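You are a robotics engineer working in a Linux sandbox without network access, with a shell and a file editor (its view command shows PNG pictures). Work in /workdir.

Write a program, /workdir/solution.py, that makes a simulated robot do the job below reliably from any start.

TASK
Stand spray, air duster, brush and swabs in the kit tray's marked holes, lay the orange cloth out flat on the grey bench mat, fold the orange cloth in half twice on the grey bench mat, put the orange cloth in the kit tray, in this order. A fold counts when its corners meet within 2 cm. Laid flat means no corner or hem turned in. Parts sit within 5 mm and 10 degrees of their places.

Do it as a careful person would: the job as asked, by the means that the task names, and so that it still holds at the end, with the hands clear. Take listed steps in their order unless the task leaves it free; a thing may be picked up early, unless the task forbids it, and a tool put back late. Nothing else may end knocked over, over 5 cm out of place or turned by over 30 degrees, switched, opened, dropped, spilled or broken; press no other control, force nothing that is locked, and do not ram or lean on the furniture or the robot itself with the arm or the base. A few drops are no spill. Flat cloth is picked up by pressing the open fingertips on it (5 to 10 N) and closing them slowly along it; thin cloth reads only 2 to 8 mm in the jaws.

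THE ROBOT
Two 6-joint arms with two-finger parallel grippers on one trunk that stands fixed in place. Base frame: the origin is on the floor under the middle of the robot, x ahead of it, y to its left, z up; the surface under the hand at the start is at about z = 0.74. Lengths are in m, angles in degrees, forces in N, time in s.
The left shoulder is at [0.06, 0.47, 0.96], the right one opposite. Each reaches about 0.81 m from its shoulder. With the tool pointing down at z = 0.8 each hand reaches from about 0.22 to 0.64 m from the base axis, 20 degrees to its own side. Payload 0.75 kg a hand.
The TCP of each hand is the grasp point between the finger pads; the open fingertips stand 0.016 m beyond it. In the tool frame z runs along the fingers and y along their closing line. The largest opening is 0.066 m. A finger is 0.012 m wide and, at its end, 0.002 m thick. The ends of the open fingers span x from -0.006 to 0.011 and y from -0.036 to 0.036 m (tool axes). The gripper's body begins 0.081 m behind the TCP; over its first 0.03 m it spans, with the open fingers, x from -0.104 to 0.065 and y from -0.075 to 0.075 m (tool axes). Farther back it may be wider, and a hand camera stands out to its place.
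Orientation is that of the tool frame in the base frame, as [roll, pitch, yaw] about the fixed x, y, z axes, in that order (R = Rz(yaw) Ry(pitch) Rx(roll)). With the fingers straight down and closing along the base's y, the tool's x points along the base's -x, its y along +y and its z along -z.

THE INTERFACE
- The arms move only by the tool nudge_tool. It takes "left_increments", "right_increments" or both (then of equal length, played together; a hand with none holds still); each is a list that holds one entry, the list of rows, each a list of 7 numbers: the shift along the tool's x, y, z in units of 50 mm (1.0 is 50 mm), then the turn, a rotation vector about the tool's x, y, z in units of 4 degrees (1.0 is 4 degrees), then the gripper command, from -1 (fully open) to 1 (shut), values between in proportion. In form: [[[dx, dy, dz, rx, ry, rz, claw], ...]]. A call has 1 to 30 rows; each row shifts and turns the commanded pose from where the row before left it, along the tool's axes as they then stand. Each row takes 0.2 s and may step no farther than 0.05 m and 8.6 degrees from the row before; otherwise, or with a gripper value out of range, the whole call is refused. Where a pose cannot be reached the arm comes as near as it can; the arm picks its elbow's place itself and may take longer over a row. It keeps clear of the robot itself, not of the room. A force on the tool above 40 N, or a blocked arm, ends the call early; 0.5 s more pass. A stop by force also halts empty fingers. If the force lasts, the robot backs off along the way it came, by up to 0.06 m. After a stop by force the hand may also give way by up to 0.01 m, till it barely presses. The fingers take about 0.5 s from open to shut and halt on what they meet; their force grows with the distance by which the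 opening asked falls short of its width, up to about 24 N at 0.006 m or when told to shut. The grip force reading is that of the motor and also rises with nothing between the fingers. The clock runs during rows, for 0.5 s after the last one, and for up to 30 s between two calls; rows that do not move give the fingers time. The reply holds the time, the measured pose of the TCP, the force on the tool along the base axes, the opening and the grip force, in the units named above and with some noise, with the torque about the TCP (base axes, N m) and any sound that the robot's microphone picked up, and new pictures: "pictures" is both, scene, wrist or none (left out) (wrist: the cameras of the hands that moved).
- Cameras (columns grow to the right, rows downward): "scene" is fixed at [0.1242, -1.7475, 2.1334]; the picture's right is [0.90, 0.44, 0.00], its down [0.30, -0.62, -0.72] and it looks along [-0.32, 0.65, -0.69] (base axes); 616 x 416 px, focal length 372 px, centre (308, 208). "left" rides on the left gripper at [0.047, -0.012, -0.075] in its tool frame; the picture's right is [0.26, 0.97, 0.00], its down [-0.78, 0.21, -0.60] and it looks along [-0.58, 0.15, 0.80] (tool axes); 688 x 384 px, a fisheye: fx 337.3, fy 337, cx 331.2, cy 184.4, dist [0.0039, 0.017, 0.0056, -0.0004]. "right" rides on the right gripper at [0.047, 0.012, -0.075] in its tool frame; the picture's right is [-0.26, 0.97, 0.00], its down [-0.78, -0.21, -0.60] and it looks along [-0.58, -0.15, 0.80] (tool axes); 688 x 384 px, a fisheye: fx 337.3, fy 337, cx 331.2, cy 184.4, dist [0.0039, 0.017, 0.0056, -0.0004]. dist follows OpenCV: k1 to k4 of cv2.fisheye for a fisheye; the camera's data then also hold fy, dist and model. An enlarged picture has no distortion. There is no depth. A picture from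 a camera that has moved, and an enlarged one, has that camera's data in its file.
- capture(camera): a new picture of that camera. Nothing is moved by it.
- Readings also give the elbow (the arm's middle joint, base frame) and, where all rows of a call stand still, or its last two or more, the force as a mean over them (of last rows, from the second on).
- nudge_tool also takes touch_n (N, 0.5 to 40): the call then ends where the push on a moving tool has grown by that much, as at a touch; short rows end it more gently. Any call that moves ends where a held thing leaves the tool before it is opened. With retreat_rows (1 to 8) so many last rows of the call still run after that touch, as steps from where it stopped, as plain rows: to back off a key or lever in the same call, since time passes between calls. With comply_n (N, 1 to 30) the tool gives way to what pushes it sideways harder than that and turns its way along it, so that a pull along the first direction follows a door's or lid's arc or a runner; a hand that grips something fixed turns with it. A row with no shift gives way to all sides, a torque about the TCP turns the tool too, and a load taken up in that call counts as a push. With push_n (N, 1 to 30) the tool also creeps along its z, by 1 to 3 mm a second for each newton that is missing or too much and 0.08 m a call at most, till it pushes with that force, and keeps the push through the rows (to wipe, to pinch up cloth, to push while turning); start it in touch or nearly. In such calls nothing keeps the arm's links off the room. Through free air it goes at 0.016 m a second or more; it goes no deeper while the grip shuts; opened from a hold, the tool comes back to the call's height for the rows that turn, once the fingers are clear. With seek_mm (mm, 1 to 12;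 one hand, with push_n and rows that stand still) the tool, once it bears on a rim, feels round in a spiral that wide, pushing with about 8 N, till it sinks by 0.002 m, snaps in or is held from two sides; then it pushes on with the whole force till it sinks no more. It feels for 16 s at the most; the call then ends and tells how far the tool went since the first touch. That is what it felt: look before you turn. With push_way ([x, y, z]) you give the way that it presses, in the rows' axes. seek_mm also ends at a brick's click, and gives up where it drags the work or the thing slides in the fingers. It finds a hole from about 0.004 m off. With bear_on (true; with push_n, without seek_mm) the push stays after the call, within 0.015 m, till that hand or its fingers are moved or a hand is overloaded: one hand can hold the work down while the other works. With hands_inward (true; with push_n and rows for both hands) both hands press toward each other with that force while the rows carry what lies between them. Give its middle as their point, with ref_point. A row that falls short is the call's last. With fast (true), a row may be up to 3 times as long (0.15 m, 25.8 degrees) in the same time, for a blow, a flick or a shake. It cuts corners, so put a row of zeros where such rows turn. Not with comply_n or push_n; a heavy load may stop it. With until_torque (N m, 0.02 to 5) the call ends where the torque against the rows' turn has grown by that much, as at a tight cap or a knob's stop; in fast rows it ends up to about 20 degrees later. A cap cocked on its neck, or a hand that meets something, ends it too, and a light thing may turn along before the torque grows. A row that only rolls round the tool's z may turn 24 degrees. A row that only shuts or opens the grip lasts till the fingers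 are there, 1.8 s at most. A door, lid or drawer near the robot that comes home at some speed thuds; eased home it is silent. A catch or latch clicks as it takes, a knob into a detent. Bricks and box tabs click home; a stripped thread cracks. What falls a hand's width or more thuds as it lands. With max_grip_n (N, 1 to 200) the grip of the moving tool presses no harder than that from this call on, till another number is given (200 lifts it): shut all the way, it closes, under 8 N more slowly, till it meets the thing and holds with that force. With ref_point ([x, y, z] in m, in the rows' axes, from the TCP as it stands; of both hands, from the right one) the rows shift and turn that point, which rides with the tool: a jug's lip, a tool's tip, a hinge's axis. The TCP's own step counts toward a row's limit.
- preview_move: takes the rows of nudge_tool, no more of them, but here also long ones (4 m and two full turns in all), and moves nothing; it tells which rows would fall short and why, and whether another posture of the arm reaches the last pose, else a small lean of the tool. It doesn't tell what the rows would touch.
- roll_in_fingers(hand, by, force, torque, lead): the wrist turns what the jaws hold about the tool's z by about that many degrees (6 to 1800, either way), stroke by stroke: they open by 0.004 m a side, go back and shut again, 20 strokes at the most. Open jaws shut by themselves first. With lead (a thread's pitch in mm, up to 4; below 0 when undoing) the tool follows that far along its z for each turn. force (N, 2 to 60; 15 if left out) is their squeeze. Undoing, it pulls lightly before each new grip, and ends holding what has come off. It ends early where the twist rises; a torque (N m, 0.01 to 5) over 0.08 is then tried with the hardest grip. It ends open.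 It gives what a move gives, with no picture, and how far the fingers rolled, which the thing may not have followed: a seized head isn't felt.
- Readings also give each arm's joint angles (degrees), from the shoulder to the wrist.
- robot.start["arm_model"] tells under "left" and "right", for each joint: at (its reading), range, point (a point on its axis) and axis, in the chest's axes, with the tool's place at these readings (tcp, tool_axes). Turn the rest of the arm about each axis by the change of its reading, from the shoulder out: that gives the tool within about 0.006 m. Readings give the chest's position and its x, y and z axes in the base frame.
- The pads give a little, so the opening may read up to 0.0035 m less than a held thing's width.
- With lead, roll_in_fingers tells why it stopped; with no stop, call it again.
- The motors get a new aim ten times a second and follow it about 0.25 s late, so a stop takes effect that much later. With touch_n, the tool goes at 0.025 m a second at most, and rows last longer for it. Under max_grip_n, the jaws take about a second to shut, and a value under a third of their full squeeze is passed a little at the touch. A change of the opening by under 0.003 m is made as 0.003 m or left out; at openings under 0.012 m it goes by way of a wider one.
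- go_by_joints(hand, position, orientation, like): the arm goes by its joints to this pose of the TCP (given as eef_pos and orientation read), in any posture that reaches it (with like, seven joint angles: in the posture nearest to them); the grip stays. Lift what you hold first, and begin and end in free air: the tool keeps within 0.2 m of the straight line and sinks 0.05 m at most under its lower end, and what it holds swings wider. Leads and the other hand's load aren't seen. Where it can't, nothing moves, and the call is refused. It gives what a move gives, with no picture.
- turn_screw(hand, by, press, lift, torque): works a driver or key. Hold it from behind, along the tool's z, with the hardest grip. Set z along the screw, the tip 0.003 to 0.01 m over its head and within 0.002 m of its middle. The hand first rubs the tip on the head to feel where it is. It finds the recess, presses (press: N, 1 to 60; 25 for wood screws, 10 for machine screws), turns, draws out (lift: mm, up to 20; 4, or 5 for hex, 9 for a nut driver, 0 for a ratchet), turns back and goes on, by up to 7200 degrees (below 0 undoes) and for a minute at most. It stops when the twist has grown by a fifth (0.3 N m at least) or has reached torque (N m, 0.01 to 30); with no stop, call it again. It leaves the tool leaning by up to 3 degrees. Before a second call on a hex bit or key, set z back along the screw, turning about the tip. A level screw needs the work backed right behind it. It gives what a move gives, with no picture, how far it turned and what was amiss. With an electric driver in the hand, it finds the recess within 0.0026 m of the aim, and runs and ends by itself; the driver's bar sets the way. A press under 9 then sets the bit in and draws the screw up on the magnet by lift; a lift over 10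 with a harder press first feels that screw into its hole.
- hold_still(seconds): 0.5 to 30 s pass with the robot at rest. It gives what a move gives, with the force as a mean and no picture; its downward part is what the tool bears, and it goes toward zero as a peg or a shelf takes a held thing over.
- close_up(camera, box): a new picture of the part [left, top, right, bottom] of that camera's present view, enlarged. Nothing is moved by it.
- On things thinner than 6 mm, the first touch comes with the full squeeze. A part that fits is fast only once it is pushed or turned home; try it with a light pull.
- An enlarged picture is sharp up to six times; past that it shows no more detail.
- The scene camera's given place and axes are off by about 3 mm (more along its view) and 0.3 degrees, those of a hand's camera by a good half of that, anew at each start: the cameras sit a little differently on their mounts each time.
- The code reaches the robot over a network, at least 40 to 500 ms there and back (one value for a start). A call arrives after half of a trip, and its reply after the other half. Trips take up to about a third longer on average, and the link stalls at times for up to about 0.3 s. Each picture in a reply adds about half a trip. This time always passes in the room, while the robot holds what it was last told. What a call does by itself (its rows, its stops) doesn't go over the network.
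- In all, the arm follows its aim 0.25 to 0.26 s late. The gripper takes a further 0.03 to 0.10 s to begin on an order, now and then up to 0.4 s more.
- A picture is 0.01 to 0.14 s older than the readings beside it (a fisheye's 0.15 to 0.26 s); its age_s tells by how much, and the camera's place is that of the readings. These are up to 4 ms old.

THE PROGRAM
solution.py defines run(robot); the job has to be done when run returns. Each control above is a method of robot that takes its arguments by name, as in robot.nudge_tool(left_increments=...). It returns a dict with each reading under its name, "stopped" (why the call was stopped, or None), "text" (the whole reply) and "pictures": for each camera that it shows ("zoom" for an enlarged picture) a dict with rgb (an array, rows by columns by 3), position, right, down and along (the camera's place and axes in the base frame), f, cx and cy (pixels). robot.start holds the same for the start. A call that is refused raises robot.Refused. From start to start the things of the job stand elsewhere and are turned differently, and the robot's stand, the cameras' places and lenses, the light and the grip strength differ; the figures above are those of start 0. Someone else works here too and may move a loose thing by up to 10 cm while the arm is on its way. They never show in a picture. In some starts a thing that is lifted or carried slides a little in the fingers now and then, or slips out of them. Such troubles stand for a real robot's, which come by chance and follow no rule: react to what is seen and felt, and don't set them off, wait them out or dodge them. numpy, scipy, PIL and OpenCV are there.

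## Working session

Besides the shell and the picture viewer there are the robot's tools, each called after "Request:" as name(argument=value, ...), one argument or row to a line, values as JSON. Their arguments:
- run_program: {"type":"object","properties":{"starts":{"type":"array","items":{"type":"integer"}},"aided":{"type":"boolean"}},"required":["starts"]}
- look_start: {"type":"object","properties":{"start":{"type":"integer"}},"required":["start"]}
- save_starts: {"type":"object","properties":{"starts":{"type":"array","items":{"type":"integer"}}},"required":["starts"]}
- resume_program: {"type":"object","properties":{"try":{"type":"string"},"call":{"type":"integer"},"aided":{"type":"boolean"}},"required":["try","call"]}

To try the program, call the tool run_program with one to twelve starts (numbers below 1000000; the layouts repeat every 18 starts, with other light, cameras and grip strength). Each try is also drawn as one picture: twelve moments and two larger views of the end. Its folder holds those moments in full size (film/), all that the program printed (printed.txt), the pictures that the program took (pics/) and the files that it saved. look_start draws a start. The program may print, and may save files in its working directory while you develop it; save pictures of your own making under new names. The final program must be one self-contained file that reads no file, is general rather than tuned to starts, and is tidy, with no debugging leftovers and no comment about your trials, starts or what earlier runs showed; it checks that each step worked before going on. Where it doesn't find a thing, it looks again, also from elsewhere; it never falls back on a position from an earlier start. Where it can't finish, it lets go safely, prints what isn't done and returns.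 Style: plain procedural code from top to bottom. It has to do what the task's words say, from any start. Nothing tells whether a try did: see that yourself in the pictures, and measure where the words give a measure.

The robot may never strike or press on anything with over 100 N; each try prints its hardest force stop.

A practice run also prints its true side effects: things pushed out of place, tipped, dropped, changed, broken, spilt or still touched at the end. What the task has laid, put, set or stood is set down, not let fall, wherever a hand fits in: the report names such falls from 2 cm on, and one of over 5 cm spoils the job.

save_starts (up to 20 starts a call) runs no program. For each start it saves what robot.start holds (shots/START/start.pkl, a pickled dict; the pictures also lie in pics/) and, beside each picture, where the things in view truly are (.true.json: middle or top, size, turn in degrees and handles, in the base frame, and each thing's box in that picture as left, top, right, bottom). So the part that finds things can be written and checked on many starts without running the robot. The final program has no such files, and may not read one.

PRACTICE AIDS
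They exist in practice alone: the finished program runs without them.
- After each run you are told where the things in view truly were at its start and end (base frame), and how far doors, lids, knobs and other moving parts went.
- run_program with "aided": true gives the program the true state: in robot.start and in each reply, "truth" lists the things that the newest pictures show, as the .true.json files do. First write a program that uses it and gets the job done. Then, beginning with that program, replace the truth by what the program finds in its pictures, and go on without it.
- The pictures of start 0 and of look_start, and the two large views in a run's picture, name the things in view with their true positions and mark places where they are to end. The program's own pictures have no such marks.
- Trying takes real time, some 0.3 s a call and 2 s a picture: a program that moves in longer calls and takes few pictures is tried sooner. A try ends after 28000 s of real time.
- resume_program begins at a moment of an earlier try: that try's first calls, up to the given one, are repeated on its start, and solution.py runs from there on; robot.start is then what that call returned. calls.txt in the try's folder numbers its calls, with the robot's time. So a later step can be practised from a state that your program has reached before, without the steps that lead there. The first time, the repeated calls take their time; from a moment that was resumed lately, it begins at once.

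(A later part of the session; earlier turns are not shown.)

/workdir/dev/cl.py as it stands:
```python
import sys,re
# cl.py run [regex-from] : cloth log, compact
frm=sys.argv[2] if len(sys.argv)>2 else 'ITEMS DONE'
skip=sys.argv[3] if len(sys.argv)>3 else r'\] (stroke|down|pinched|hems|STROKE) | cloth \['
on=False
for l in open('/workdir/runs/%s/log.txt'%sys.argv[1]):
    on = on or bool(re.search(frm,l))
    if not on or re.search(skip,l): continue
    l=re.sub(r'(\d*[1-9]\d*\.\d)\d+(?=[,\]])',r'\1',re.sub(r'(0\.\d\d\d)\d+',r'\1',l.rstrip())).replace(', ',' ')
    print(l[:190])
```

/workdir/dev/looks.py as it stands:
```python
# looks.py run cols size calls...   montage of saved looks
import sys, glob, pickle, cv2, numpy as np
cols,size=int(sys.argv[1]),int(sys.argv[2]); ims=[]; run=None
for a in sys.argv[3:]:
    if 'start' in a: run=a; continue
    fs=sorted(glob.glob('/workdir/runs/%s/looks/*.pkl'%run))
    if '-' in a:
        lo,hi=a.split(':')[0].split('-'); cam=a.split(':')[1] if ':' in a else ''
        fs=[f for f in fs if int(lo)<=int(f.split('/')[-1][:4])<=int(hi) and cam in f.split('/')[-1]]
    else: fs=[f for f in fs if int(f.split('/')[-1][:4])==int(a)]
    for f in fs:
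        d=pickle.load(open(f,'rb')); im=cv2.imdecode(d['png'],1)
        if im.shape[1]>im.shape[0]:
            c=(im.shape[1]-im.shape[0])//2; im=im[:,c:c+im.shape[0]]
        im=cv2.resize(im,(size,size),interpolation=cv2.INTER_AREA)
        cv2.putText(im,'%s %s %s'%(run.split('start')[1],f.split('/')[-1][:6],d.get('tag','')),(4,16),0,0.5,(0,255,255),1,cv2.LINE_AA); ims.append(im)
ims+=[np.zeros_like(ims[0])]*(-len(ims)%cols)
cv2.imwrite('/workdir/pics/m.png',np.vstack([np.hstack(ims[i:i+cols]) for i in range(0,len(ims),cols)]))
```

```bash
cd /workdir; for r in $(ls runs | tail -2); do grep -E "VARIANT|STRIP|SEEN" runs/$r/log.txt; done
```

```text
[2 454] VARIANT dict(shear=dict(back=0.045, inset=0.022, width=0.014, push=3, steps=5))
[5 455] SEEN cover 0.52 mid [394, 78] sides [151, 316, 157, 314] diag [351, 350] bends [78, 78, 73, 76] dent 0 bulge 6 turn 0 
[5 455] STRIP upper-lower right [0, -1, 6] left [1, -1, 5]
[8 462] STRIP hover k0 [468.8, -79.4, 743.0] k1-k0 [-1.0, -1.0, 6.0] k3 [467.8, 235.6, 743.0] k2-k3 [1.0, -1.0, 5.0] tip [444.2, -38.6, 746.2]
[8 462] STRIP down 3.0 k0 [468.8, -79.4, 743.0] k1-k0 [-1.0, -1.0, 6.0] k3 [467.8, 235.6, 743.0] k2-k3 [1.0, -1.0, 5.0] tip [444.2, -38.6, 746.2]
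[9 464] STRIP down 6.1 k0 [468.8, -79.4, 743.0] k1-k0 [0.0, -1.0, 6.0] k3 [467.8, 235.6, 743.0] k2-k3 [1.0, -1.0, 5.0] tip [444.2, -38.4, 744.6]
[10 465] STRIP down 4.8 k0 [468.8, -79.4, 743.0] k1-k0 [-3.0, -4.0, 5.0] k3 [467.8, 234.6, 743.0] k2-k3 [1.0, -1.0, 5.0] tip [442.2, -42.1, 744.6]
[11 466] STRIP down 4.9 k0 [465.8, -83.4, 743.0] k1-k0 [-2.0, -5.0, 4.0] k3 [467.8, 234.6, 743.0] k2-k3 [2.0, -6.0, 5.0] tip [440.1, -46.9, 744.8]
[12 467] STRIP down 4.8 k0 [464.8, -85.4, 743.0] k1-k0 [-4.0, -8.0, 8.0] k3 [467.8, 232.6, 743.0] k2-k3 [5.1, -11.0, 5.0] tip [438.6, -53.1, 744.8]
[13 468] STRIP end k0 [464.8, -85.4, 743.0] k1-k0 [-5.9, -15.0, 12.0] k3 [467.8, 232.6, 743.0] k2-k3 [8.1, -20.0, 2.0] tip [437.7, -59.8, 744.7]
[14 469] STRIP lifted k0 [464.8, -85.4, 743.0] k1-k0 [-8.9, -18.1, 0.0] k3 [468.8, 232.6, 743.0] k2-k3 [8.1, -23.0, 0.0] tip [432.8, -65.7, 763.1]
[17 474] SEEN cover 0.51 mid [393, 68] sides [146, 327, 143, 312] diag [346, 355] bends [75, 53, 66, 73] dent 0 bulge 12 turn -3 
[17 474] STRIP seen k0 [464.8, -85.4, 743.0] k1-k0 [-8.9, -18.1, 0.0] k3 [468.8, 232.6, 743.0] k2-k3 [8.1, -23.0, 0.0] tip [368.9, -36.4, 1036.1]
[2 454] VARIANT dict(shear=dict(back=0.045, inset=0.04, width=0.05, push=3, steps=5))
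[5 455] SEEN cover 0.52 mid [394, 78] sides [151, 316, 156, 315] diag [351, 351] bends [78, 78, 73, 77] dent 0 bulge 6 turn 0 
[5 455] STRIP upper-lower right [0, -1, 6] left [1, -1, 5]
[8 462] STRIP hover k0 [468.8, -79.4, 743.0] k1-k0 [-1.0, -1.0, 5.0] k3 [467.8, 235.6, 743.0] k2-k3 [1.0, -1.0, 5.0] tip [426.4, -39.1, 746.5]
[8 462] STRIP down 3.8 k0 [468.8, -79.4, 743.0] k1-k0 [-1.0, -1.0, 5.0] k3 [467.8, 235.6, 743.0] k2-k3 [1.0, -1.0, 5.0] tip [426.4, -39.1, 746.5]
[9 464] STRIP down 4.7 k0 [468.8, -79.4, 743.0] k1-k0 [0.0, -1.0, 5.0] k3 [467.8, 235.6, 743.0] k2-k3 [1.0, -1.0, 5.0] tip [426.4, -39.2, 744.8]
[10 465] STRIP down 4.9 k0 [468.8, -79.4, 743.0] k1-k0 [-3.0, -4.0, 4.0] k3 [467.8, 234.6, 743.0] k2-k3 [1.0, -1.0, 5.0] tip [424.5, -42.7, 744.8]
[11 466] STRIP down 4.1 k0 [466.8, -82.4, 743.0] k1-k0 [-3.0, -5.0, 4.0] k3 [467.8, 234.6, 743.0] k2-k3 [2.0, -6.0, 5.0] tip [422.5, -47.4, 744.9]
[12 467] STRIP down 3.7 k0 [464.8, -88.4, 743.0] k1-k0 [-2.0, -5.0, 4.0] k3 [468.9, 228.6, 743.0] k2-k3 [3.0, -7.0, 5.0] tip [420.7, -53.5, 744.8]
[13 468] STRIP end k0 [463.8, -94.5, 743.0] k1-k0 [-2.0, -5.0, 4.0] k3 [469.9, 222.6, 743.0] k2-k3 [3.0, -7.0, 5.0] tip [419.4, -59.1, 745.0]
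[14 469] STRIP lifted k0 [462.9, -95.5, 743.0] k1-k0 [-3.0, -8.0, 4.0] k3 [469.9, 221.6, 743.0] k2-k3 [4.0, -8.0, 5.0] tip [415.5, -66.4, 763.7]
[17 474] SEEN cover 0.52 mid [392, 62] sides [153, 316, 153, 313] diag [344, 356] bends [74, 73, 60, 81] dent 0 bulge 5 turn -3 
[17 474] STRIP seen k0 [462.9, -95.5, 743.0] k1-k0 [-3.0, -8.0, 4.0] k3 [469.9, 221.6, 743.0] k2-k3 [4.0, -8.0, 5.0] tip [368.0, -36.5, 1035.5]
```

```bash
cd /workdir && cat dev/r_cloth.py dev/r_fold2.py dev/r_all.py; tail -2 runs/086_start1/calls.txt | cut -c1-200; cat dev/src/p30_look.py | sed -n 1,140p
```

```text
def run(robot):
    resumed(robot)
    stock()
    try:
        put_cloth_away()
    except Failed as e:
        print('FAILED', e); log('FAILED', e)
def run(robot):
    resumed(robot)
    stock()
    try:
        shape = see_cloth((0.42, 0.06), 2, 0.42)
        log('folded_once', folded_once(shape))
        shape = fold_second(shape)
        log('folded_twice', folded_twice(shape))
        shape = draw_into_tray(shape)
        log("END", shape is not None and in_tray(shape), shape is not None and folded_twice(shape))
    except Failed as e:
        print('FAILED', e); log('FAILED', e)
def fold_cloth(shape):
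    shape = lay_out(shape)
    log("FLAT")
    shape = fold_first(shape)
    log("FOLDED1", folded_once(shape))
    shape = fold_second(shape)
    pat('mat')
    log("FOLDED2", on_mat(shape), folded_twice(shape))
    return shape
349 473.9 s close_up
350 474.2 s close_up
# ---------------------------------------------------------------- pictures

# Corners of a finger in the tool's axes; y counts outward from its pad.
FINGER = np.array([(x, y, z) for xs, ys, z in (((-0.002, 0.009), (0, 0.003), TIP), ((-0.03, 0.034), (0, 0.03), -0.047))
                   for x in xs for y in ys])
WIDE, NEAR = (50, 0, 620, 100), (150, 0, 520, 60)


def look(hand, box=WIDE):
    """An enlarged picture from a hand's camera, with the camera's true place."""
    picture = world.robot.close_up(camera=hand, box=[float(edge) for edge in box])["pictures"]["zoom"]
    return make_view(hand, picture)


def make_view(hand, picture):
    left, _, right = np.linalg.svd(np.column_stack([picture["right"], picture["down"], picture["along"]]))
    view = Bag(hand=hand, f=picture["f"], centre=np.array([picture["cx"], picture["cy"]]) - 0.5,
               read=(np.array(picture["position"], float), left @ right), tool=reading(hand),
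               arm=posture(hand, *reading(hand)), play=np.zeros(6), marks=[], tints={})
    view.rgb = cv2.GaussianBlur(np.asarray(picture["rgb"], np.float32), (0, 0), 0.7)
    logs = np.log(view.rgb + 12)
    view.grey, view.light = view.rgb.mean(2), logs.mean(2)
    view.blueness = logs[..., 2] - logs[..., 0]
    view.greenness = logs[..., 1] - (logs[..., 0] + logs[..., 2]) / 2
    fingers = np.zeros(view.grey.shape, np.uint8)
    view.position, view.axes = view.read
    for side in (-1, 1):
        corners = view.tool[0] + ((FINGER + [0, opening(hand) / 2, 0]) * [1, side, 1]) @ view.tool[1].T
        cv2.fillConvexPoly(fingers, cv2.convexHull(np.round(project(view, corners)).astype(np.int32)), 1)
    view.clear = (cv2.distanceTransform(1 - fingers, cv2.DIST_L2, 3) > 0.035 * view.f).astype(np.float32)
    place_view(view)
    return view


def place_view(view):
    rotation, shift = correction(view.hand, view.arm, view.play)
    error, (position, axes) = world.error[view.hand], view.read
    view.position = rotation @ (position + axes @ error[11:14]) + shift
    view.axes = rotation @ axes @ turn(error[14:17])


def project(view, points):
    """Pixels of points; those behind the camera land far outside the picture."""
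    seen = (np.asarray(points, float) - view.position) @ view.axes
    return np.clip(view.f * seen[..., :2] / np.maximum(seen[..., 2:], 1e-4) + view.centre, -3e4, 3e4)


def camera_rays(view, pixels):
    pixels = np.asarray(pixels, float)
    return np.concatenate([(pixels - view.centre) / view.f, np.ones(pixels.shape[:-1] + (1,))], -1)


def on_level(view, pixels, z):
    """Where the pixels' rays meet the height z."""
    rays = camera_rays(view, pixels) @ view.axes.T
    return view.position + rays * ((z - view.position[2]) / np.minimum(rays[..., 2], -1e-3))[..., None]


def sample(layer, pixels):
    """A picture layer's values at pixels, 0 outside it."""
    flat = np.asarray(pixels, np.float32).reshape(-1, 2)
    padded = np.pad(flat, ((0, -len(flat) % 1000), (0, 0))).reshape(-1, 1000, 2)
    values = cv2.remap(layer, padded, None, cv2.INTER_LINEAR)
    return values.reshape(-1, *layer.shape[2:])[:len(flat)].reshape(pixels.shape[:-1] + layer.shape[2:])


def level_grid(low, high, z, cell):
    """Points of a level grid; its rows run with x and its columns with y."""
    x, y = np.meshgrid(np.arange(low[0], high[0], cell), np.arange(low[1], high[1], cell), indexing="ij")
    return np.stack([x, y, np.full(x.shape, z)], -1)


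def mat_colour(view):
    """Brightness, blueness and greenness of the mat: the commonest light, dull colour on the bench."""
    frame, half = (world.mat, 0.3) if world.mat is not None else ((0.5, -0.03, 0), 0.22)
    pixels = project(view, to_base(frame, level_grid((-half, -half), (half, half), TABLE, 0.005)))
    values = np.stack([sample(layer, pixels) for layer in (view.grey, view.blueness, view.greenness)], -1)
    usable = (sample(view.clear, pixels) > 0.99) & (abs(values[..., 1]) < 0.45) & (abs(values[..., 2]) < 0.15)
    if usable.sum() < 30:
        return np.array([np.percentile(view.grey, 75), 0.1, 0.0])
    values = values[usable]
    return np.median(values[values[:, 0] > 0.7 * np.percentile(values[:, 0], 85)], 0)


def tint(view, name, colours=COLOURS):
    """How strongly each pixel has a thing's colour; it counts as that colour from 1 on."""
    if name not in view.tints:
        angle, narrow, least = colours[name]
        x, y, _ = heading(angle).astype(np.float32)
        blue, green = view.blueness - world.cast[view.hand][1], view.greenness - world.cast[view.hand][2]
        view.tints[name] = ((x * blue + y * green - narrow * abs(x * green - y * blue)) / least).astype(np.float32)
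    return view.tints[name]


def profiles(view, points, normals, reach, width, tangents=None):
    """Pixels on short lines across an edge at its points, and the pixels per metre across it."""
    pixels = project(view, points)
    tangents = np.cross(UP, normals) if tangents is None else tangents
    along = unit(project(view, points + 1e-3 * tangents) - pixels)
    across = along[:, ::-1] * [-1, 1]
    scale = ((project(view, points + 1e-3 * normals) - pixels) * across).sum(1) * 1e3
    across *= np.where(scale < 0, -1, 1)[:, None]
    offsets, sideways = np.arange(-reach - 5, reach + 5.1, 0.5), np.arange(-width, width + 0.1)
    grid = (pixels[:, None, None] + offsets[:, None, None] * across[:, None, None]
            + sideways[:, None] * along[:, None, None])
    return grid, abs(scale)


def peaks(response, grid, least):
    """Which profiles have a clear peak, and its pixel on each."""
    rows = np.arange(len(response))
    index = response[:, 10:-10].argmax(1) + 10
    before, top, after = (response[rows, index + step] for step in (-1, 0, 1))
    good = (top > least) & (before > 0) & (after > 0) & (top >= before) & (top >= after)
    share = np.clip(0.5 * (before - after) / (before - 2 * top + after - 1e-9), -0.5, 0.5)
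    middle = grid[:, :, grid.shape[2] // 2]
    return good, middle[rows, index] + share[:, None] * (middle[rows, index + 1] - middle[rows, index])


def slope(values, sigma=1.4):
    """Change per pixel along profiles sampled every half pixel."""
    return 2 * gaussian_filter1d(values, sigma, axis=1, order=1)


# ---------------------------------------------------------------- the mat, the tray and calibration

MAT_SIDES = [(np.array(normal, float), half) for normal, half in
             (((1, 0, 0), MAT_HALF[0]), ((-1, 0, 0), MAT_HALF[0]),
              ((0, 1, 0), MAT_HALF[1]), ((0, -1, 0), MAT_HALF[1]))]


def add_marks(view, thing, pixels, points, normals, scale):
    """Notes pixels that lie on edges of the mat or the tray; points and normals are in its frame."""
    if len(pixels):
        normals = np.broadcast_to(normals, (len(pixels), 3))
        points = np.broadcast_to(points, (len(pixels), 3))
        view.marks.append(Bag(thing=thing, rays=camera_rays(view, pixels), normals=normals,
                              offsets=(points * normals).sum(1), z=points[0, 2], scale=scale))
```

```bash
cd /workdir && cat dev/src/p35_survey.py dev/src/p45_room.py; python3 dev/cl.py 080_start1 VARIANT | cut -c1-220
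```

```text
# Poses of the left hand for the first look round (x, y, z, yaw, pitch, roll); the right one mirrors them.
SURVEY = [(0.33, 0.14, 1.06, 0, 15, 0), (0.31, 0.15, 0.98, -38, 0, -15), (0.36, 0.30, 1.05, -45, 20, 10),
          (0.50, 0.29, 0.98, -10, 10, -20), (0.45, 0.22, 1.02, 40, 22, 10), (0.34, 0.28, 0.97, 35, -10, -10),
          (0.42, 0.20, 0.96, 5, -10, 16)]
SECOND_SURVEY = [(0.53, 0.24, 1.05, 15, 28, -10), (0.36, 0.36, 1.06, 25, 10, 15), (0.30, 0.22, 1.06, -20, -15, 0),
                 (0.42, 0.15, 1.0, -55, 10, -8)]


def mirrored(hand, x, y, z, yaw, pitch, roll):
    return np.array([x, y * SIDE[hand], z]), tool(yaw * SIDE[hand], pitch, roll * SIDE[hand])


def begin(robot):
    world.robot, world.reply = robot, robot.start
    world.error = {hand: np.zeros(17) for hand in HANDS}
    world.command = {hand: reading(hand) for hand in HANDS}
    world.jaws = {hand: OPEN for hand in HANDS}
    world.mat = world.tray = None
    world.filled, world.places, world.held, world.heap, world.done = set(), {}, {}, [], 0


def calibrate():
    """Looks round with both hands until the mat, the tray and the arms' errors are known."""
    views = []
    for poses in (SURVEY, SECOND_SURVEY):
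        for place in poses:
            move({hand: [mirrored(hand, *place)] for hand in HANDS}, rest=1)
            views += [look(hand) for hand in HANDS]
        if fit_calibration(views):
            return views
        world.error = {hand: np.zeros(17) for hand in HANDS}
    raise Failed("the mat and the kit tray were not found")


# ---------------------------------------------------------------- what is in the way

HEAP_CELL = 0.005


def box_points(xs, ys, zs):
    return np.array(list(product(*(np.linspace(low, high, int((high - low) / 0.016) + 2) for low, high in (xs, ys, zs)))))


HAND_POINTS = np.vstack([box_points((-0.03, 0.03), (-0.075, 0.075), (-0.09, -0.076)),
                         box_points((0.043, 0.068), (-0.025, 0.025), (-0.085, -0.072)),
                         box_points((-0.117, -0.06), (-0.025, 0.025), (-0.11, -0.097))])
FINGER_POINTS = np.array([FINGER[corner] + share * (FINGER[corner + 4] - FINGER[corner])
                          for corner in range(4) for share in np.linspace(0, 1, 7)])


def hand_points(width):
    fingers = FINGER_POINTS + [0, width / 2, 0]
    return np.vstack([fingers, fingers * [1, -1, 1], HAND_POINTS])


def item_points(name, place):
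    """Points round an item's foot and its middle."""
    foot, axis = place
    first = unit(np.cross(axis, (0.6, 0.8, 0.01)))
    ring = np.array([turn(axis * angle) @ first for angle in np.arange(8) * np.pi / 4]) * ITEMS[name].radius
    return np.vstack([foot + ring + height * axis for height in (0, 0.025, 0.05)])


def cloth_votes(views, points):
    """The share of the views that show the cloth's colour at each point, of those that see it, and how many do."""
    seen = orange = 0.0
    for view in views:
        pixels = project(view, points)
        clear = sample(view.clear, pixels) > 0.99
        seen, orange = seen + clear, orange + (clear & (sample(tint(view, "cloth"), pixels) > 1))
    return orange / np.maximum(seen, 1), seen


def map_heap(views):
    """Notes, level by level, how far each place on the mat is from the cloth."""
    reach = np.add(MAT_HALF, 0.1)
    world.heap, filled = [], True
    for height in (0.004, 0.018, 0.032, 0.046):
        grid = to_base(world.mat, level_grid(-reach, reach, TABLE + height, HEAP_CELL))
        filled = cv2.morphologyEx((filled & (cloth_votes(views, grid)[0] > 0.55)).astype(np.uint8),
                                  cv2.MORPH_OPEN, np.ones((2, 2))) > 0
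        distances = cv2.distanceTransform((~filled).astype(np.uint8), cv2.DIST_L2, 3) * HEAP_CELL
        world.heap.append((TABLE + height + 0.016, np.minimum(distances, 1)))


def box_distance(points, low, high):
    return norm(np.maximum(np.maximum(np.subtract(low, points), points - high), 0))


def cloth_distance(points):
    cells = (to_frame(world.mat, points)[..., :2] + np.add(MAT_HALF, 0.1)) / HEAP_CELL
    distance = np.ones(points.shape[:-1])
    for top, distances in world.heap:
        rows, columns = (np.clip(np.round(cells[..., k]).astype(int), 0, distances.shape[k] - 1) for k in (0, 1))
        distance = np.minimum(distance, np.hypot(distances[rows, columns], np.maximum(points[..., 2] - top, 0)))
    return distance


def basin_depth(points):
    """How far inside the walls of the tray's basin each point is, seen from above; below 0 it is outside."""
    return (BASIN_HALF - abs(to_frame(world.tray, points)[..., :2] - (BASIN_X, 0))).min(-1)


def room(points, skip=None, cloth=True):
    """How far each point is from the robot's platform, the wall, the tray, the cloth and the items."""
    points = np.asarray(points, float)
    tray = box_distance(to_frame(world.tray, points), (*np.negative(TRAY_HALF), 0), (*TRAY_HALF, RACK_TOP))
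    distances = [box_distance(points, (-1, -1, PLATFORM_Z[0]), (PLATFORM_FRONT, 1, PLATFORM_Z[1])),
                 MAT_HALF[0] - to_frame(world.mat, points)[..., 0], np.hypot(tray, np.maximum(basin_depth(points), 0))]
    if cloth:
        distances.append(cloth_distance(points))
    for name, (foot, axis) in world.places.items():
        if name != skip:
            item = ITEMS[name]
            along = (points - foot) @ axis
            sideways = norm(points - foot - along[..., None] * axis)
            distances += [np.hypot(np.maximum(sideways - radius, 0), np.maximum(np.maximum(along - top, -along), 0))
                          for radius, top in ((max(item.radius, item.cap), item.height - 0.018), (item.cap, item.height))]
    return np.min(distances, 0)


def swept(points, poses):
    """Points given in the tool's axes, at each of the poses."""
    return np.array([position + points @ axes.T for position, axes in poses])


def route_margin(hand, path, points, skip):
    """By how much a path keeps clear of things and within reach; below 0 it falls short of what is wanted."""
    poses = [path[0]]
    for first, second in zip(path, path[1:]):
        swing = norm(tool_angles(hand, first[1]) - tool_angles(hand, second[1]))
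        count = int(norm(second[0] - first[0]) / 0.015 + swing / 8) + 1
        poses += between(hand, first, second, np.arange(1, count + 1) / count)
    cloud = swept(points, poses)
    gaps = np.minimum(room(cloud, skip), cloud[..., 2] - TABLE).min(1)
    places = np.array([position for position, _ in poses])
    wanted = np.min([gaps[end] - 0.002 + 0.15 * norm((places - places[end])[:, :2]) for end in (0, -1)], 0)
    reach = np.array([ease(hand, *each) for each in poses[::2] + poses[-1:]])
    return min((gaps - np.minimum(wanted, 0.022)).min(), 0.002 * (reach.min() - min(reach[0], reach[-1], 2)))


def route(hand, start, goal, points, skip=None):
    """A way from one pose to another over whatever is between, no higher than it has to be, and its margin."""
    def over(end, level, inward):
        return at_height(end[0] + inward * unit(at_height(SHOULDER[hand] - end[0], 0)), max(end[0][2], level)), end[1]

    best = -np.inf, [goal]
    for first, last in ((0, 0), (0.05, 0), (0, 0.05), (0.05, 0.05), (0.12, 0.12)):
        for level in np.arange(min(start[0][2], goal[0][2]), max(start[0][2], goal[0][2], 1.0), 0.025):
            path = [over(start, start[0][2] + 0.03, 0)] * (first > 0) + [over(start, level, first), over(goal, level, last)]
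            path += [over(goal, goal[0][2] + 0.03, 0)] * (last > 0) + [goal]
            margin = route_margin(hand, [start] + path, points, skip)
            if margin >= 0:
                return margin, path
            best = max(best, (margin, path), key=lambda option: option[0])
    return best


def travel(hand, goal, points=None, skip=None, step=0.035, rest=0):
    """Takes a hand to a pose by a clear way. Returns why it stopped, or None."""
    margin, path = route(hand, pose(hand), goal, hand_points(world.jaws[hand]) if points is None else points, skip)
    log("route", margin, len(path)) if margin < 0 else 0  #DEV
    path = [way for before, way in zip([pose(hand)] + path, path) if way is goal or norm(way[0] - before[0]) > 1e-4]
    return move({hand: path}, step, rest)


def park(*hands):
    """Takes empty hands up and aside."""
    paths = {}
    for hand in hands:
        position, axes = pose(hand)
        paths[hand] = [(at_height(position, max(position[2], 0.93)), axes), mirrored(hand, 0.32, 0.30, 1.04, -35, 12, 0)]
    move(paths, 0.045, rest=1)


def make_way(hand):
    """Has the other hand out of this one's way."""
    if pose(OTHER[hand])[0][1] * SIDE[OTHER[hand]] < 0.28:
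        park(OTHER[hand])


[2 398] VARIANT dict(first=dict(lay=[(0.52 0.895 15) (0.39 0.775 28) (0.355 0.755 30) (0.325 0.748 30)]) direct=dict(way=[(0.28 0.77 -25) (0.23 0.81 -20) (0.16 0.83 -15) (0.09 0.815 -10) (0.
[5 400] SEEN cover 1.03 mid [399 28] sides [314 317 315 315] diag [447 445] bends [78 73 70 85] dent 3 bulge 8 turn -2
[5 400]   TRUE 1.0 top 0.75 sides [315 316 317 318] diag [448 448] [[241 192 746] [230 -123 750] [546 -136 743] [559 181 743]]
[13 420] carried [0.005 0.004] [[393 172 893] [382 -115 890]] ([[380 186 750] [386 -126 749] [400 -129 750] [388 181 751]] 0.08 0.907)
[14 422] carried [0.005 0.004] [[530 221 916] [529 -66 924]] ([[512 231 773] [524 -82 784] [538 -85 784] [519 228 775]] 0.08 0.939)
[16 424] PAT steer K [518 77 754] x [-11 1 13 -3] y [157 -153 -157 154] z [12 14 16 14] SPREAD 314 0.08 0.911 tips [[520 223 896] [519 -66 896]]
[24 433] PAT steer K [510 78 744] x [-8 0 5 2] y [156 -154 -158 156] z [3 3 7 5] SPREAD 314 0.44 0.798 tips [[391 225 776] [393 -68 784]]
[26 435] PAT steer K [496 77 745] x [-2 -4 1 4] y [157 -155 -158 157] z [3 3 8 7] SPREAD 315 0.5 0.77 tips [[356 225 755] [356 -68 755]]
[28 438] PAT steer K [469 78 746] x [-1 0 0 1] y [158 -157 -158 157] z [3 3 9 8] SPREAD 316 0.51 0.758 tips [[324 225 746] [326 -69 745]]
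[33 450] SEEN cover 0.52 mid [394 78] sides [151 316 157 314] diag [351 350] bends [78 78 73 76] dent 0 bulge 6 turn 0
[33 450]   TRUE 0.51 top 0.767 sides [315 1 315 1] diag [316 314] [[468 236 743] [469 -79 743] [469 -80 749] [469 235 748]]
[33 450] STRIP upper-lower right [0 -1 6] left [1 -1 5]
[33 450] ORDER [1 2 3 0]
[36 452] SEEN cover 0.52 mid [394 78] sides [151 316 155 315] diag [351 351] bends [78 78 73 77] dent 0 bulge 6 turn 0
[36 452]   TRUE 0.51 top 0.767 sides [315 1 315 1] diag [316 314] [[468 236 743] [469 -79 743] [469 -80 749] [469 235 748]]
[36 452] STRIP upper-lower right [0 -1 6] left [1 -1 5]
[36 452] ORDER [1 2 3 0]
[36 452] ends [0.392 0.238 0.74] [0.393 -0.082 0.74]
[46 472] scooped 0.006 [0.918 -31.9 4.9]
[46 472] PAT scooped K [464 76 746] x [5 5 -4 -5] y [-155 -156 155 156] z [3 9 8 3] SPREAD 313 0.49 0.766 tips [[393 207 745] [320 -303 1017]]
[48 475] PAT steer K [461 76 751] x [8 8 -8 -8] y [-155 -156 155 156] z [3 9 19 13] SPREAD 313 0.48 0.776 tips [[388 200 762] [320 -303 1017]]
[52 478] PAT steer K [466 45 783] x [3 3 -3 -3] y [-124 -125 122 127] z [3 9 86 74] SPREAD 252 0.41 0.826 tips [[393 148 809] [320 -303 1017]]
[56 481] PAT steer K [468 -4 788] x [1 1 -1 -1] y [-76 -77 76 76] z [3 9 97 83] SPREAD 153 0.34 0.844 tips [[394 77 830] [320 -303 1017]]
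[60 485] PAT steer K [468 -38 780] x [1 1 -1 -1] y [-41 -42 41 42] z [3 9 80 66] SPREAD 85 0.29 0.829 tips [[394 7 814] [320 -303 1018]]
[63 487] PAT steer K [467 -64 766] x [2 2 -3 -1] y [-15 -16 12 20] z [3 9 52 40] SPREAD 36 0.27 0.801 tips [[394 -37 785] [320 -302 1018]]
[65 488] PAT steer K [467 -72 760] x [1 1 -3 0] y [-7 -8 2 14] z [3 9 37 30] SPREAD 22 0.26 0.796 tips [[395 -56 765] [320 -302 1018]]
[68 490] PAT opened K [468 -75 754] x [1 1 -1 0] y [-5 -6 -4 14] z [3 8 24 23] SPREAD 20 0.26 0.796 tips [[396 -58 764] [320 -302 1018]]
[70 493] PAT released K [468 -75 754] x [0 0 -2 1] y [-4 -6 -3 14] z [3 8 22 22] SPREAD 20 0.26 0.796 tips [[390 -84 792] [320 -302 1018]]
[73 496] SEEN cover 0.27 mid [396 -1] sides [156 157 157 149] diag [224 213] bends [70 66 67 66] dent 0 bulge 7 turn 0
[73 496]   TRUE 0.26 top 0.796 sides [18 2 4 17] diag [20 2] [[470 -61 762] [469 -79 743] [469 -81 748] [467 -78 762]] SPREAD 20
[74 496] PAT mat K [468 -75 754] x [0 0 -2 1] y [-4 -6 -3 14] z [3 8 22 22] SPREAD 20 0.26 0.796 tips [[371 95 967] [368 -102 975]]
```

```bash
cd /workdir && cat > dev/queue.txt <<'E'
dict(shear=dict(back=0.045, inset=0.04, width=0.05, push=3, steps=3), direct=dict(way=[(0.28, 0.77, -25), (0.23, 0.81, -20), (0.16, 0.83, -15), (0.09, 0.815, -10), (0.045, 0.785, -5), (0.025, 0.765, 0)], off=[(0.005, 0.775, 0), (-0.01, 0.82, 0)]), smooth=dict(strokes=[(0.25, 0.06, 0.0, 0.045, 0.028)]), stow=1, way=[((-0.025, 0.22, 0.775), 20), ((-0.042, 0.15, 0.82), 20), ((-0.042, 0.06, 0.83), 20), ((-0.042, 0.0, 0.815), 20), ((-0.042, -0.03, 0.785), 20), ((-0.042, -0.055, 0.76), 20)])
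E
```

```text
(no output)
```

Request:
resume_program(
  try="080_start1",
  call=332,
  aided=true,
)

```text
start 1: the program ran to its end; ended at 580 s after 110 calls; force stops 0; side effects: none; picture: runs/087_start1/film.png
truly, at the start (base frame, m): screen spray bottle middle [0.314, 0.157, 0.795], turned 107.0 degrees; air duster can middle [0.245, 0.18, 0.802], turned -127.0 degrees; keyboard brush middle [0.448, 0.263, 0.788], turned -86.0 degrees; swab tube middle [0.531, 0.11, 0.783], turned 111.0 degrees; orange cloth middle [0.376, -0.032, 0.763], its own corners [[0.288, 0.024, 0.752], [0.365, -0.059, 0.742], [0.334, -0.094, 0.794], [0.448, 0.08, 0.743]], 27% lying open; grey bench mat top [0.484, -0.048, 0.74], turned -90.0 degrees; kit tray top [0.315, -0.29, 0.744], turned -90.0 degrees; kit tray middle [0.355, -0.29, 0.757], turned -90.0 degrees
truly, at the end (base frame, m): screen spray bottle middle [0.473, -0.213, 0.799], turned 85.0 degrees; air duster can middle [0.472, -0.268, 0.806], turned -171.0 degrees; keyboard brush middle [0.472, -0.322, 0.792], turned 93.0 degrees; swab tube middle [0.472, -0.37, 0.787], turned -18.0 degrees; orange cloth middle [0.32, -0.269, 0.759], its own corners [[0.385, -0.365, 0.762], [0.413, -0.17, 0.761], [0.378, -0.366, 0.747], [0.376, -0.381, 0.759]], 33% lying open; grey bench mat top [0.484, -0.048, 0.74], turned -90.0 degrees; kit tray top [0.315, -0.29, 0.744], turned -90.0 degrees; kit tray middle [0.355, -0.29, 0.757], turned -90.0 degrees; key cap middle [0.275, -0.527, 0.757], turned 0.0 degrees; key cap middle [0.315, -0.527, 0.757], turned -90.0 degrees; key cap middle [0.355, -0.527, 0.757], turned -90.0 degrees; key cap middle [0.395, -0.527, 0.757], turned -90.0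 degrees; key cap middle [0.275, -0.565, 0.757], turned -90.0 degrees; key cap middle [0.315, -0.565, 0.757], turned -90.0 degrees; key cap middle [0.355, -0.565, 0.757], turned 0.0 degrees; key cap middle [0.435, -0.527, 0.757], turned -90.0 degrees
```

```bash
cd /workdir; python3 dev/cl.py 087_start1 VARIANT | cut -c1-200; ls runs/087_start1/looks
```

```text
[2 454] VARIANT dict(shear=dict(back=0.045 inset=0.04 width=0.05 push=3 steps=3) direct=dict(way=[(0.28 0.77 -25) (0.23 0.81 -20) (0.16 0.83 -15) (0.09 0.815 -10) (0.045 0.785 -5) (0.025 0.7
[5 455] SEEN cover 0.52 mid [394 78] sides [151 316 156 315] diag [351 351] bends [78 78 73 77] dent 0 bulge 6 turn 0
[5 455]   TRUE 0.51 top 0.767 sides [315 1 315 1] diag [316 314] [[468 236 743] [469 -79 743] [469 -80 749] [469 235 748]]
[5 455] STRIP upper-lower right [0 -1 6] left [1 -1 5]
[5 455] ORDER [1 2 3 0]
[8 462] STRIP hover k0 [468.8 -79.4 743.0] k1-k0 [-1.0 -1.0 5.0] k3 [467.8 235.6 743.0] k2-k3 [1.0 -1.0 5.0] tip [426.4 -39.1 746.5]
[8 462] STRIP down 3.8 k0 [468.8 -79.4 743.0] k1-k0 [-1.0 -1.0 5.0] k3 [467.8 235.6 743.0] k2-k3 [1.0 -1.0 5.0] tip [426.4 -39.1 746.5]
[9 464] STRIP down 4.6 k0 [468.8 -79.4 743.0] k1-k0 [0.0 -1.0 5.0] k3 [467.8 235.6 743.0] k2-k3 [1.0 -1.0 5.0] tip [426.4 -39.2 744.8]
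[10 464] STRIP down 4.7 k0 [468.8 -79.4 743.0] k1-k0 [-3.0 -4.0 4.0] k3 [467.8 234.6 743.0] k2-k3 [1.0 -1.0 5.0] tip [424.3 -43.0 744.8]
[11 466] STRIP end k0 [466.8 -83.4 743.0] k1-k0 [-3.0 -5.0 4.0] k3 [467.8 234.6 743.0] k2-k3 [3.0 -7.0 5.0] tip [422.3 -47.9 744.9]
[12 467] STRIP lifted k0 [465.8 -83.4 743.0] k1-k0 [-2.0 -7.0 4.0] k3 [467.8 234.6 743.0] k2-k3 [3.0 -7.0 5.0] tip [418.1 -53.7 763.6]
[15 471] SEEN cover 0.52 mid [392 73] sides [152 319 155 315] diag [348 356] bends [78 70 62 80] dent 1 bulge 6 turn -1
[15 471]   TRUE 0.52 top 0.756 sides [318 7 318 8] diag [325 311] [[468 235 743] [466 -83 743] [464 -90 747] [471 228 748]]
[15 471] STRIP seen k0 [465.8 -83.4 743.0] k1-k0 [-2.0 -7.0 4.0] k3 [467.8 234.6 743.0] k2-k3 [3.0 -7.0 5.0] tip [368.0 -36.6 1037.1]
[18 473] SEEN cover 0.52 mid [392 73] sides [154 317 156 315] diag [348 355] bends [80 67 63 80] dent 1 bulge 6 turn -1
[18 473]   TRUE 0.52 top 0.756 sides [318 7 318 8] diag [325 311] [[468 235 743] [466 -83 743] [464 -90 747] [471 228 748]]
[18 473] STRIP upper-lower right [-2 -7 4] left [3 -7 5]
[18 473] ORDER [1 2 3 0]
[18 473] ends [0.393 0.232 0.74] [0.386 -0.089 0.74]
[27 492] scooped 0.006 [-2.9 -36.9 5.0]
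[27 492] PAT scooped K [461 71 746] x [5 3 -3 -6] y [-154 -161 154 161] z [3 7 10 4] SPREAD 322 0.49 0.762 tips [[391 196 745] [318 -301 1018]]
[29 495] PAT steer K [460 68 756] x [6 4 -4 -6] y [-152 -159 152 158] z [3 7 29 27] SPREAD 317 0.48 0.783 tips [[391 193 764] [318 -301 1018]]
[33 498] PAT steer K [459 43 785] x [7 5 -5 -6] y [-126 -133 126 133] z [3 7 86 83] SPREAD 267 0.41 0.83 tips [[392 141 809] [318 -301 1018]]
[37 502] PAT steer K [463 -3 797] x [3 1 -1 -2] y [-80 -87 82 86] z [3 7 112 107] SPREAD 173 0.34 0.853 tips [[391 71 830] [318 -301 1018]]
[41 505] PAT steer K [463 -42 789] x [3 1 -2 -2] y [-41 -48 42 47] z [3 7 96 91] SPREAD 96 0.3 0.836 tips [[389 1 814] [318 -301 1018]]
[44 507] PAT steer K [461 -68 776] x [5 3 -4 -4] y [-15 -22 16 22] z [3 7 68 65] SPREAD 44 0.27 0.808 tips [[387 -44 784] [318 -301 1018]]
[46 508] PAT steer K [461 -78 770] x [5 3 -4 -4] y [-6 -13 6 12] z [3 7 56 54] SPREAD 25 0.26 0.796 tips [[389 -63 767] [318 -301 1018]]
[49 510] PAT opened K [464 -86 758] x [3 0 -2 -1] y [3 -4 -5 7] z [3 7 33 31] SPREAD 12 0.26 0.792 tips [[390 -64 765] [318 -301 1018]]
[51 514] PAT released K [465 -90 754] x [1 -1 0 0] y [7 -1 -10 4] z [3 7 21 24] SPREAD 16 0.27 0.772 tips [[384 -91 791] [318 -301 1018]]
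[54 516] SEEN cover 0.28 mid [395 -17] sides [156 162 157 146] diag [222 218] bends [47 61 58 66] dent 0 bulge 10 turn -3
[54 516]   TRUE 0.27 top 0.772 sides [3 8 9 13] diag [4 16] [[466 -86 764] [467 -83 743] [464 -90 747] [465 -99 761]] SPREAD 16
[55 516] PAT mat K [465 -90 754] x [1 -1 0 0] y [7 -1 -10 4] z [3 7 21 24] SPREAD 16 0.27 0.772 tips [[372 88 966] [368 -111 976]]
[58 519] SEEN cover 0.28 mid [395 -17] sides [155 164 158 147] diag [221 219] bends [49 66 58 66] dent 0 bulge 9 turn -2
[58 519]   TRUE 0.27 top 0.772 sides [3 8 9 13] diag [4 16] [[466 -86 764] [467 -83 743] [464 -90 747] [465 -99 761]] SPREAD 16
[66 532] PAT steer K [466 -91 754] x [1 -1 -1 1] y [8 -1 -10 3] z [3 7 21 24] SPREAD 17 0.27 0.773 tips [[319 300 1017] [353 -92 770]]
[66 532] PAT stroked K [466 -91 754] x [1 -1 -1 1] y [8 -1 -10 3] z [3 7 21 24] SPREAD 17 0.27 0.773 tips [[319 300 1017] [353 -92 770]]
[67 533] PAT lifted K [466 -91 754] x [1 -1 -1 1] y [8 -1 -10 3] z [3 7 21 24] SPREAD 17 0.27 0.773 tips [[319 300 1017] [347 -100 791]]
[71 537] SEEN cover 0.28 mid [394 -19] sides [157 160 158 154] diag [225 218] bends [67 66 58 65] dent 0 bulge 6 turn 0
[71 537]   TRUE 0.27 top 0.773 sides [5 8 9 12] diag [4 17] [[467 -88 764] [467 -83 743] [465 -91 747] [465 -100 761]] SPREAD 17
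[75 539] SEEN cover 0.28 mid [394 -20] sides [156 160 158 154] diag [225 218] bends [67 64 58 66] dent 0 bulge 6 turn -2
[75 539]   TRUE 0.27 top 0.773 sides [5 8 9 12] diag [4 17] [[467 -88 764] [467 -83 743] [465 -91 747] [465 -100 761]] SPREAD 17
[86 555] scooped 0.009 [3.9 33.0 7.1]
[86 555] PAT scooped K [461 -92 756] x [5 2 -7 -1] y [9 0 -9 0] z [3 7 26 29] SPREAD 21 0.26 0.774 tips [[319 299 1017] [395 -72 747]]
[89 558] PAT steer K [438 -114 770] x [23 -4 -13 -5] y [29 -11 -13 -6] z [3 26 46 45] SPREAD 55 0.26 0.79 tips [[319 300 1017] [371 -91 761]]
[93 562] PAT steer K [385 -162 812] x [80 -29 -30 -22] y [79 -29 -26 -23] z [3 80 105 98] SPREAD 153 0.28 0.85 tips [[319 300 1017] [315 -136 822]]
[97 566] PAT steer K [391 -221 819] x [51 -18 -22 -12] y [115 -42 -42 -31] z [3 89 114 110] SPREAD 173 0.28 0.858 tips [[319 300 1017] [313 -228 831]]
[100 570] PAT steer K [391 -268 806] x [34 -11 -15 -8] y [129 -46 -46 -38] z [3 73 98 91] SPREAD 182 0.3 0.842 tips [[319 300 1017] [316 -288 816]]
[102 572] PAT steer K [389 -297 785] x [28 -9 -13 -7] y [135 -46 -48 -40] z [15 41 66 58] SPREAD 187 0.3 0.811 tips [[319 300 1018] [315 -318 785]]
[104 574] PAT steer K [388 -313 770] x [27 -8 -14 -6] y [147 -48 -56 -44] z [21 16 42 39] SPREAD 207 0.32 0.788 tips [[319 300 1018] [315 -341 761]]
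[109 580] SEEN cover 0.35 mid [325 -262] sides [132 231 162 162] diag [264 221] bends [66 61 37 43] dent 0 bulge 31 turn -5 PART
[109 580]   TRUE 0.33 top 0.785 sides [197 199 15 18] diag [7 214] [[387 -362 762] [414 -167 761] [380 -363 747] [379 -378 759]] SPREAD 214
[109 580] PAT end K [390 -317 757] x [24 -10 -12 -3] y [151 -46 -61 -45] z [21 7 19 22] SPREAD 214 0.33 0.785 tips [[319 300 1018] [271 -334 1031]]
0004_left.pkl
0005_right.pkl
0014_left.pkl
0015_right.pkl
0017_left.pkl
0018_right.pkl
0030_scene.pkl
0034_scene.pkl
0038_scene.pkl
0042_scene.pkl
0045_scene.pkl
0047_scene.pkl
0049_left.pkl
0053_left.pkl
0054_right.pkl
0055_scene.pkl
0057_left.pkl
0058_right.pkl
0068_scene.pkl
0070_left.pkl
0071_right.pkl
0072_scene.pkl
0074_left.pkl
0075_right.pkl
0108_right.pkl
0109_scene.pkl
```

```bash
cd /workdir && grep -H "\] scooped" runs/07[4-9]*/log.txt runs/08*/log.txt | cut -c1-120; python3 dev/cl.py 081_start1 scooped | cut -c1-200; python3 dev/looks.py 4 400 087_start1 42-72 109
```

```text
runs/079_start1/log.txt:[411 561] scooped 0.009 [2.8091, 31.1959, 6.7741]
runs/079_start12/log.txt:[398 595] scooped 0.0091 [-0.3733, 34.2498, 7.972]
runs/079_start7/log.txt:[537 814] scooped 0.0163 [0.1286, 27.9353, 6.9416]
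runs/080_start1/log.txt:[46 472] scooped 0.0065 [0.9183, -31.9977, 4.9065]
runs/081_start1/log.txt:[43 547] scooped 0.0088 [8.3051, 30.6285, 8.5334]
runs/087_start1/log.txt:[27 492] scooped 0.0065 [-2.9424, -36.9131, 5.0668]
runs/087_start1/log.txt:[86 555] scooped 0.009 [3.9076, 33.0523, 7.1316]
[43 547] scooped 0.008 [8.3 30.6 8.5]
[43 547] PAT scooped K [465 -85 756] x [0 -3 -2 4] y [4 -8 -4 8] z [3 14 25 24] SPREAD 17 0.24 0.78 tips [[319 300 1017] [399 -60 749]]
[46 550] PAT steer K [435 -115 766] x [-4 -4 0 7] y [1 -6 -1 6] z [3 29 39 33] SPREAD 16 0.24 0.793 tips [[319 300 1017] [372 -82 760]]
[50 554] PAT steer K [358 -195 820] x [-12 -6 5 12] y [-2 -3 1 4] z [57 85 93 84] SPREAD 24 0.21 0.85 tips [[319 301 1017] [315 -139 821]]
[54 558] PAT steer K [380 -260 826] x [-10 -3 4 9] y [-2 -5 1 7] z [60 92 100 93] SPREAD 21 0.21 0.859 tips [[319 301 1017] [316 -228 831]]
[57 561] PAT steer K [379 -320 809] x [-11 -2 5 8] y [-4 -5 2 8] z [43 74 82 78] SPREAD 23 0.21 0.845 tips [[319 301 1017] [315 -289 816]]
[59 564] PAT steer K [382 -342 778] x [-9 -3 4 7] y [2 -7 -1 6] z [11 42 51 48] SPREAD 16 0.24 0.814 tips [[319 301 1017] [315 -319 785]]
[61 566] PAT steer K [383 -359 760] x [-3 -2 1 5] y [12 -7 -6 2] z [7 16 29 30] SPREAD 19 0.24 0.789 tips [[319 301 1017] [315 -341 761]]
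[66 580] SEEN cover 0.28 mid [315 -286] sides [154 168 154 159] diag [227 222] bends [73 56 59 61] dent 0 bulge 7 turn 1
[66 580]   TRUE 0.26 top 0.775 sides [16 18 6 8] diag [10 22] [[389 -359 766] [379 -347 747] [382 -365 747] [388 -367 762]] SPREAD 22
[66 580] PAT end K [384 -359 756] x [-5 -3 3 5] y [12 -6 -7 1] z [7 7 22 26] SPREAD 21 0.26 0.775 tips [[319 301 1018] [273 -333 1032]]
```

View /workdir/pics/m.png

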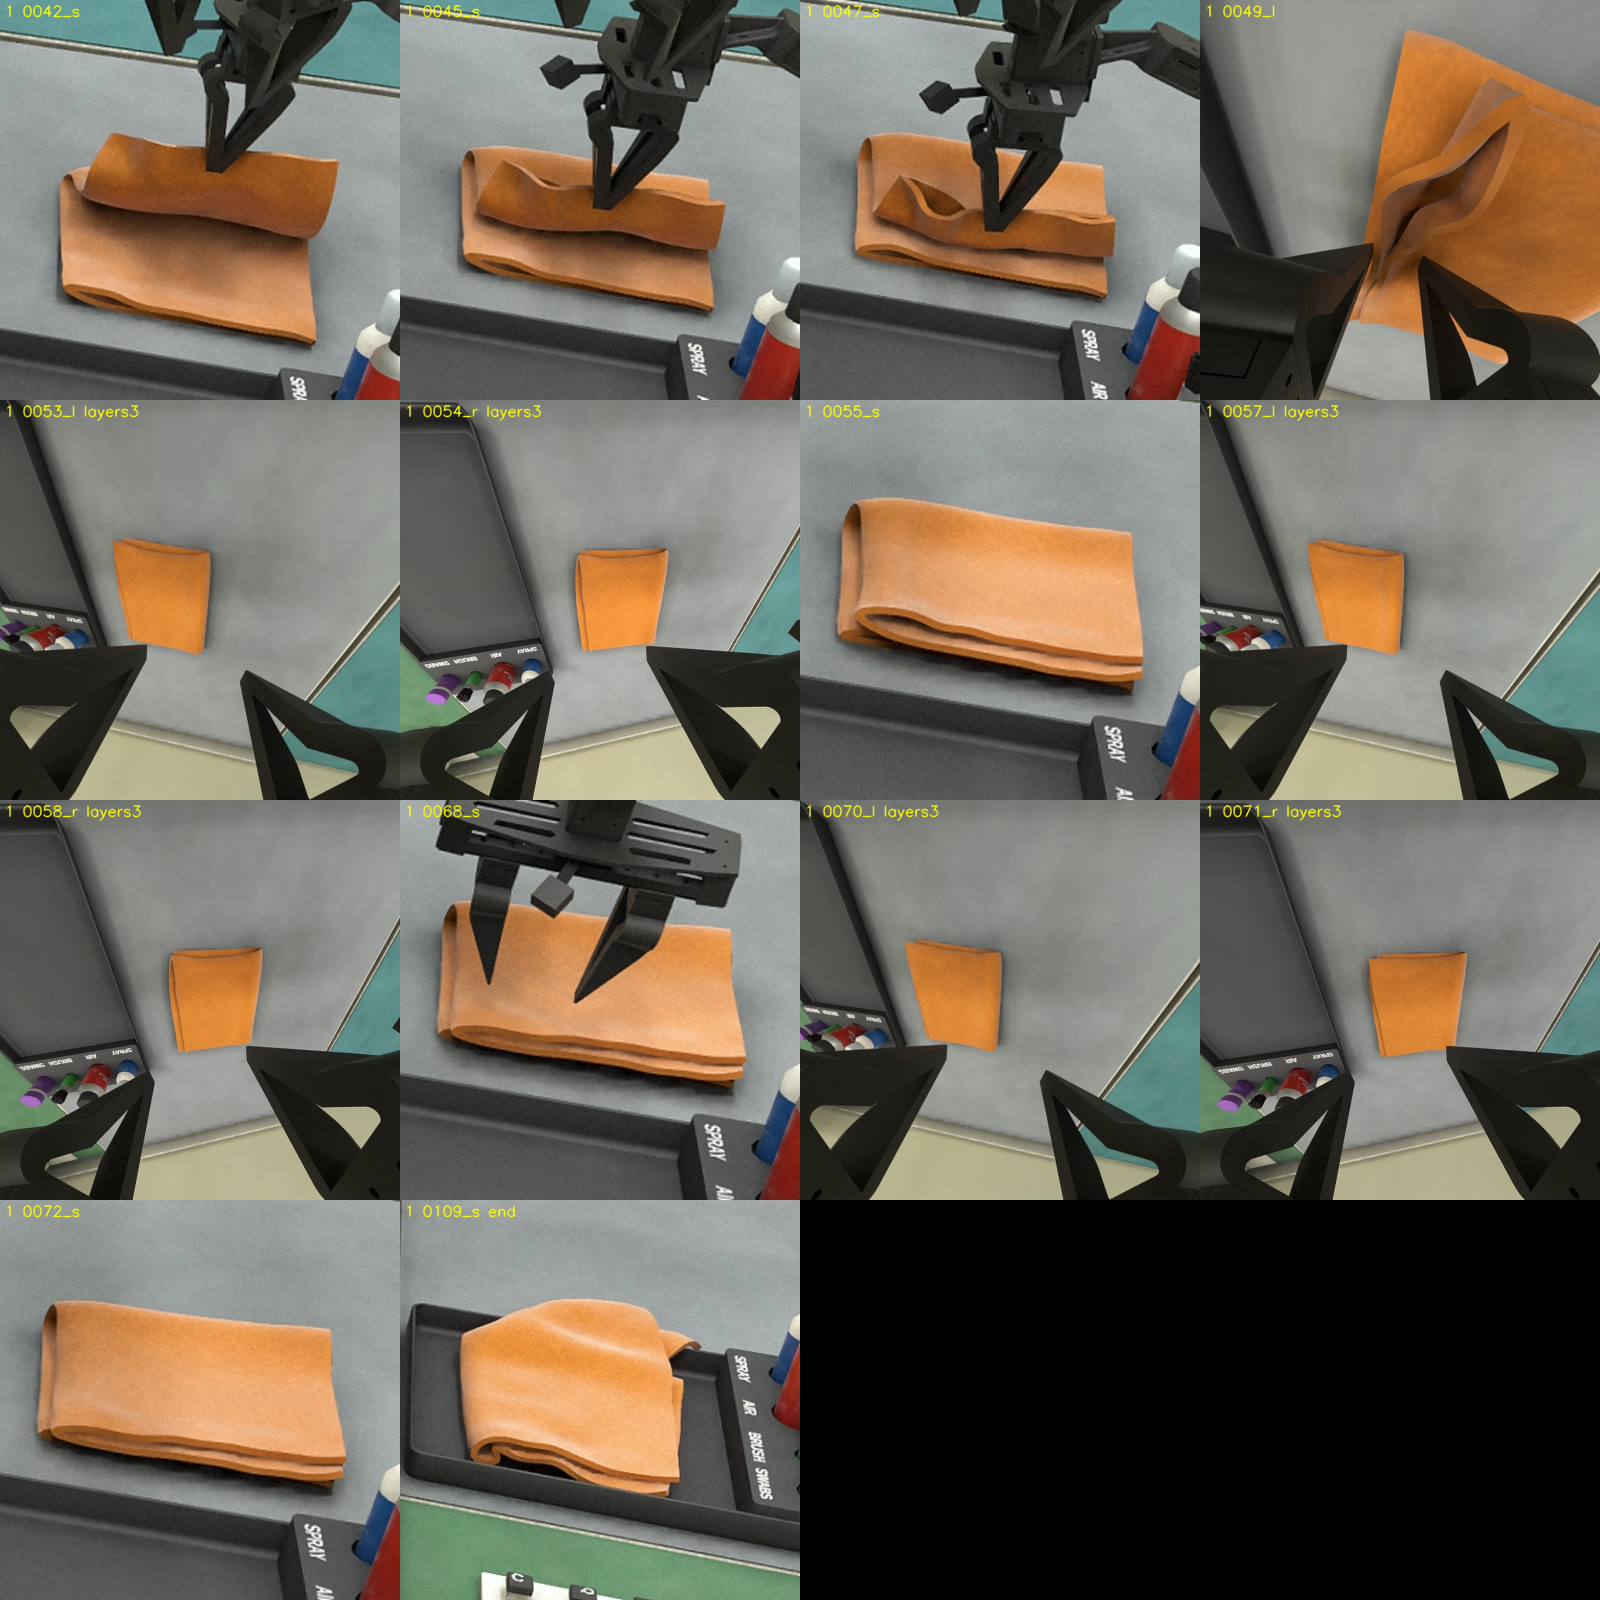

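```bash
cd /workdir
ls shots/12/ shots/12/pics; python3 - <<'E'
import cv2, glob, numpy as np
ims=[]
for s in (12,2,11,7):
    f=glob.glob('/workdir/shots/%d/pics/*scene.png'%s)[0]
    im=cv2.imread(f)[60:330,130:500]
    ims.append(cv2.resize(im,None,fx=2.1,fy=2.1,interpolation=cv2.INTER_CUBIC))
cv2.imwrite('/workdir/pics/m.png',np.vstack([np.hstack(ims[:2]),np.hstack(ims[2:])]))
E
```

```text
shots/12/:
pics
start.pkl

shots/12/pics:
000_left.json
000_left.png
000_left.true.json
000_right.json
000_right.png
000_right.true.json
000_scene.json
000_scene.png
000_scene.true.json
```

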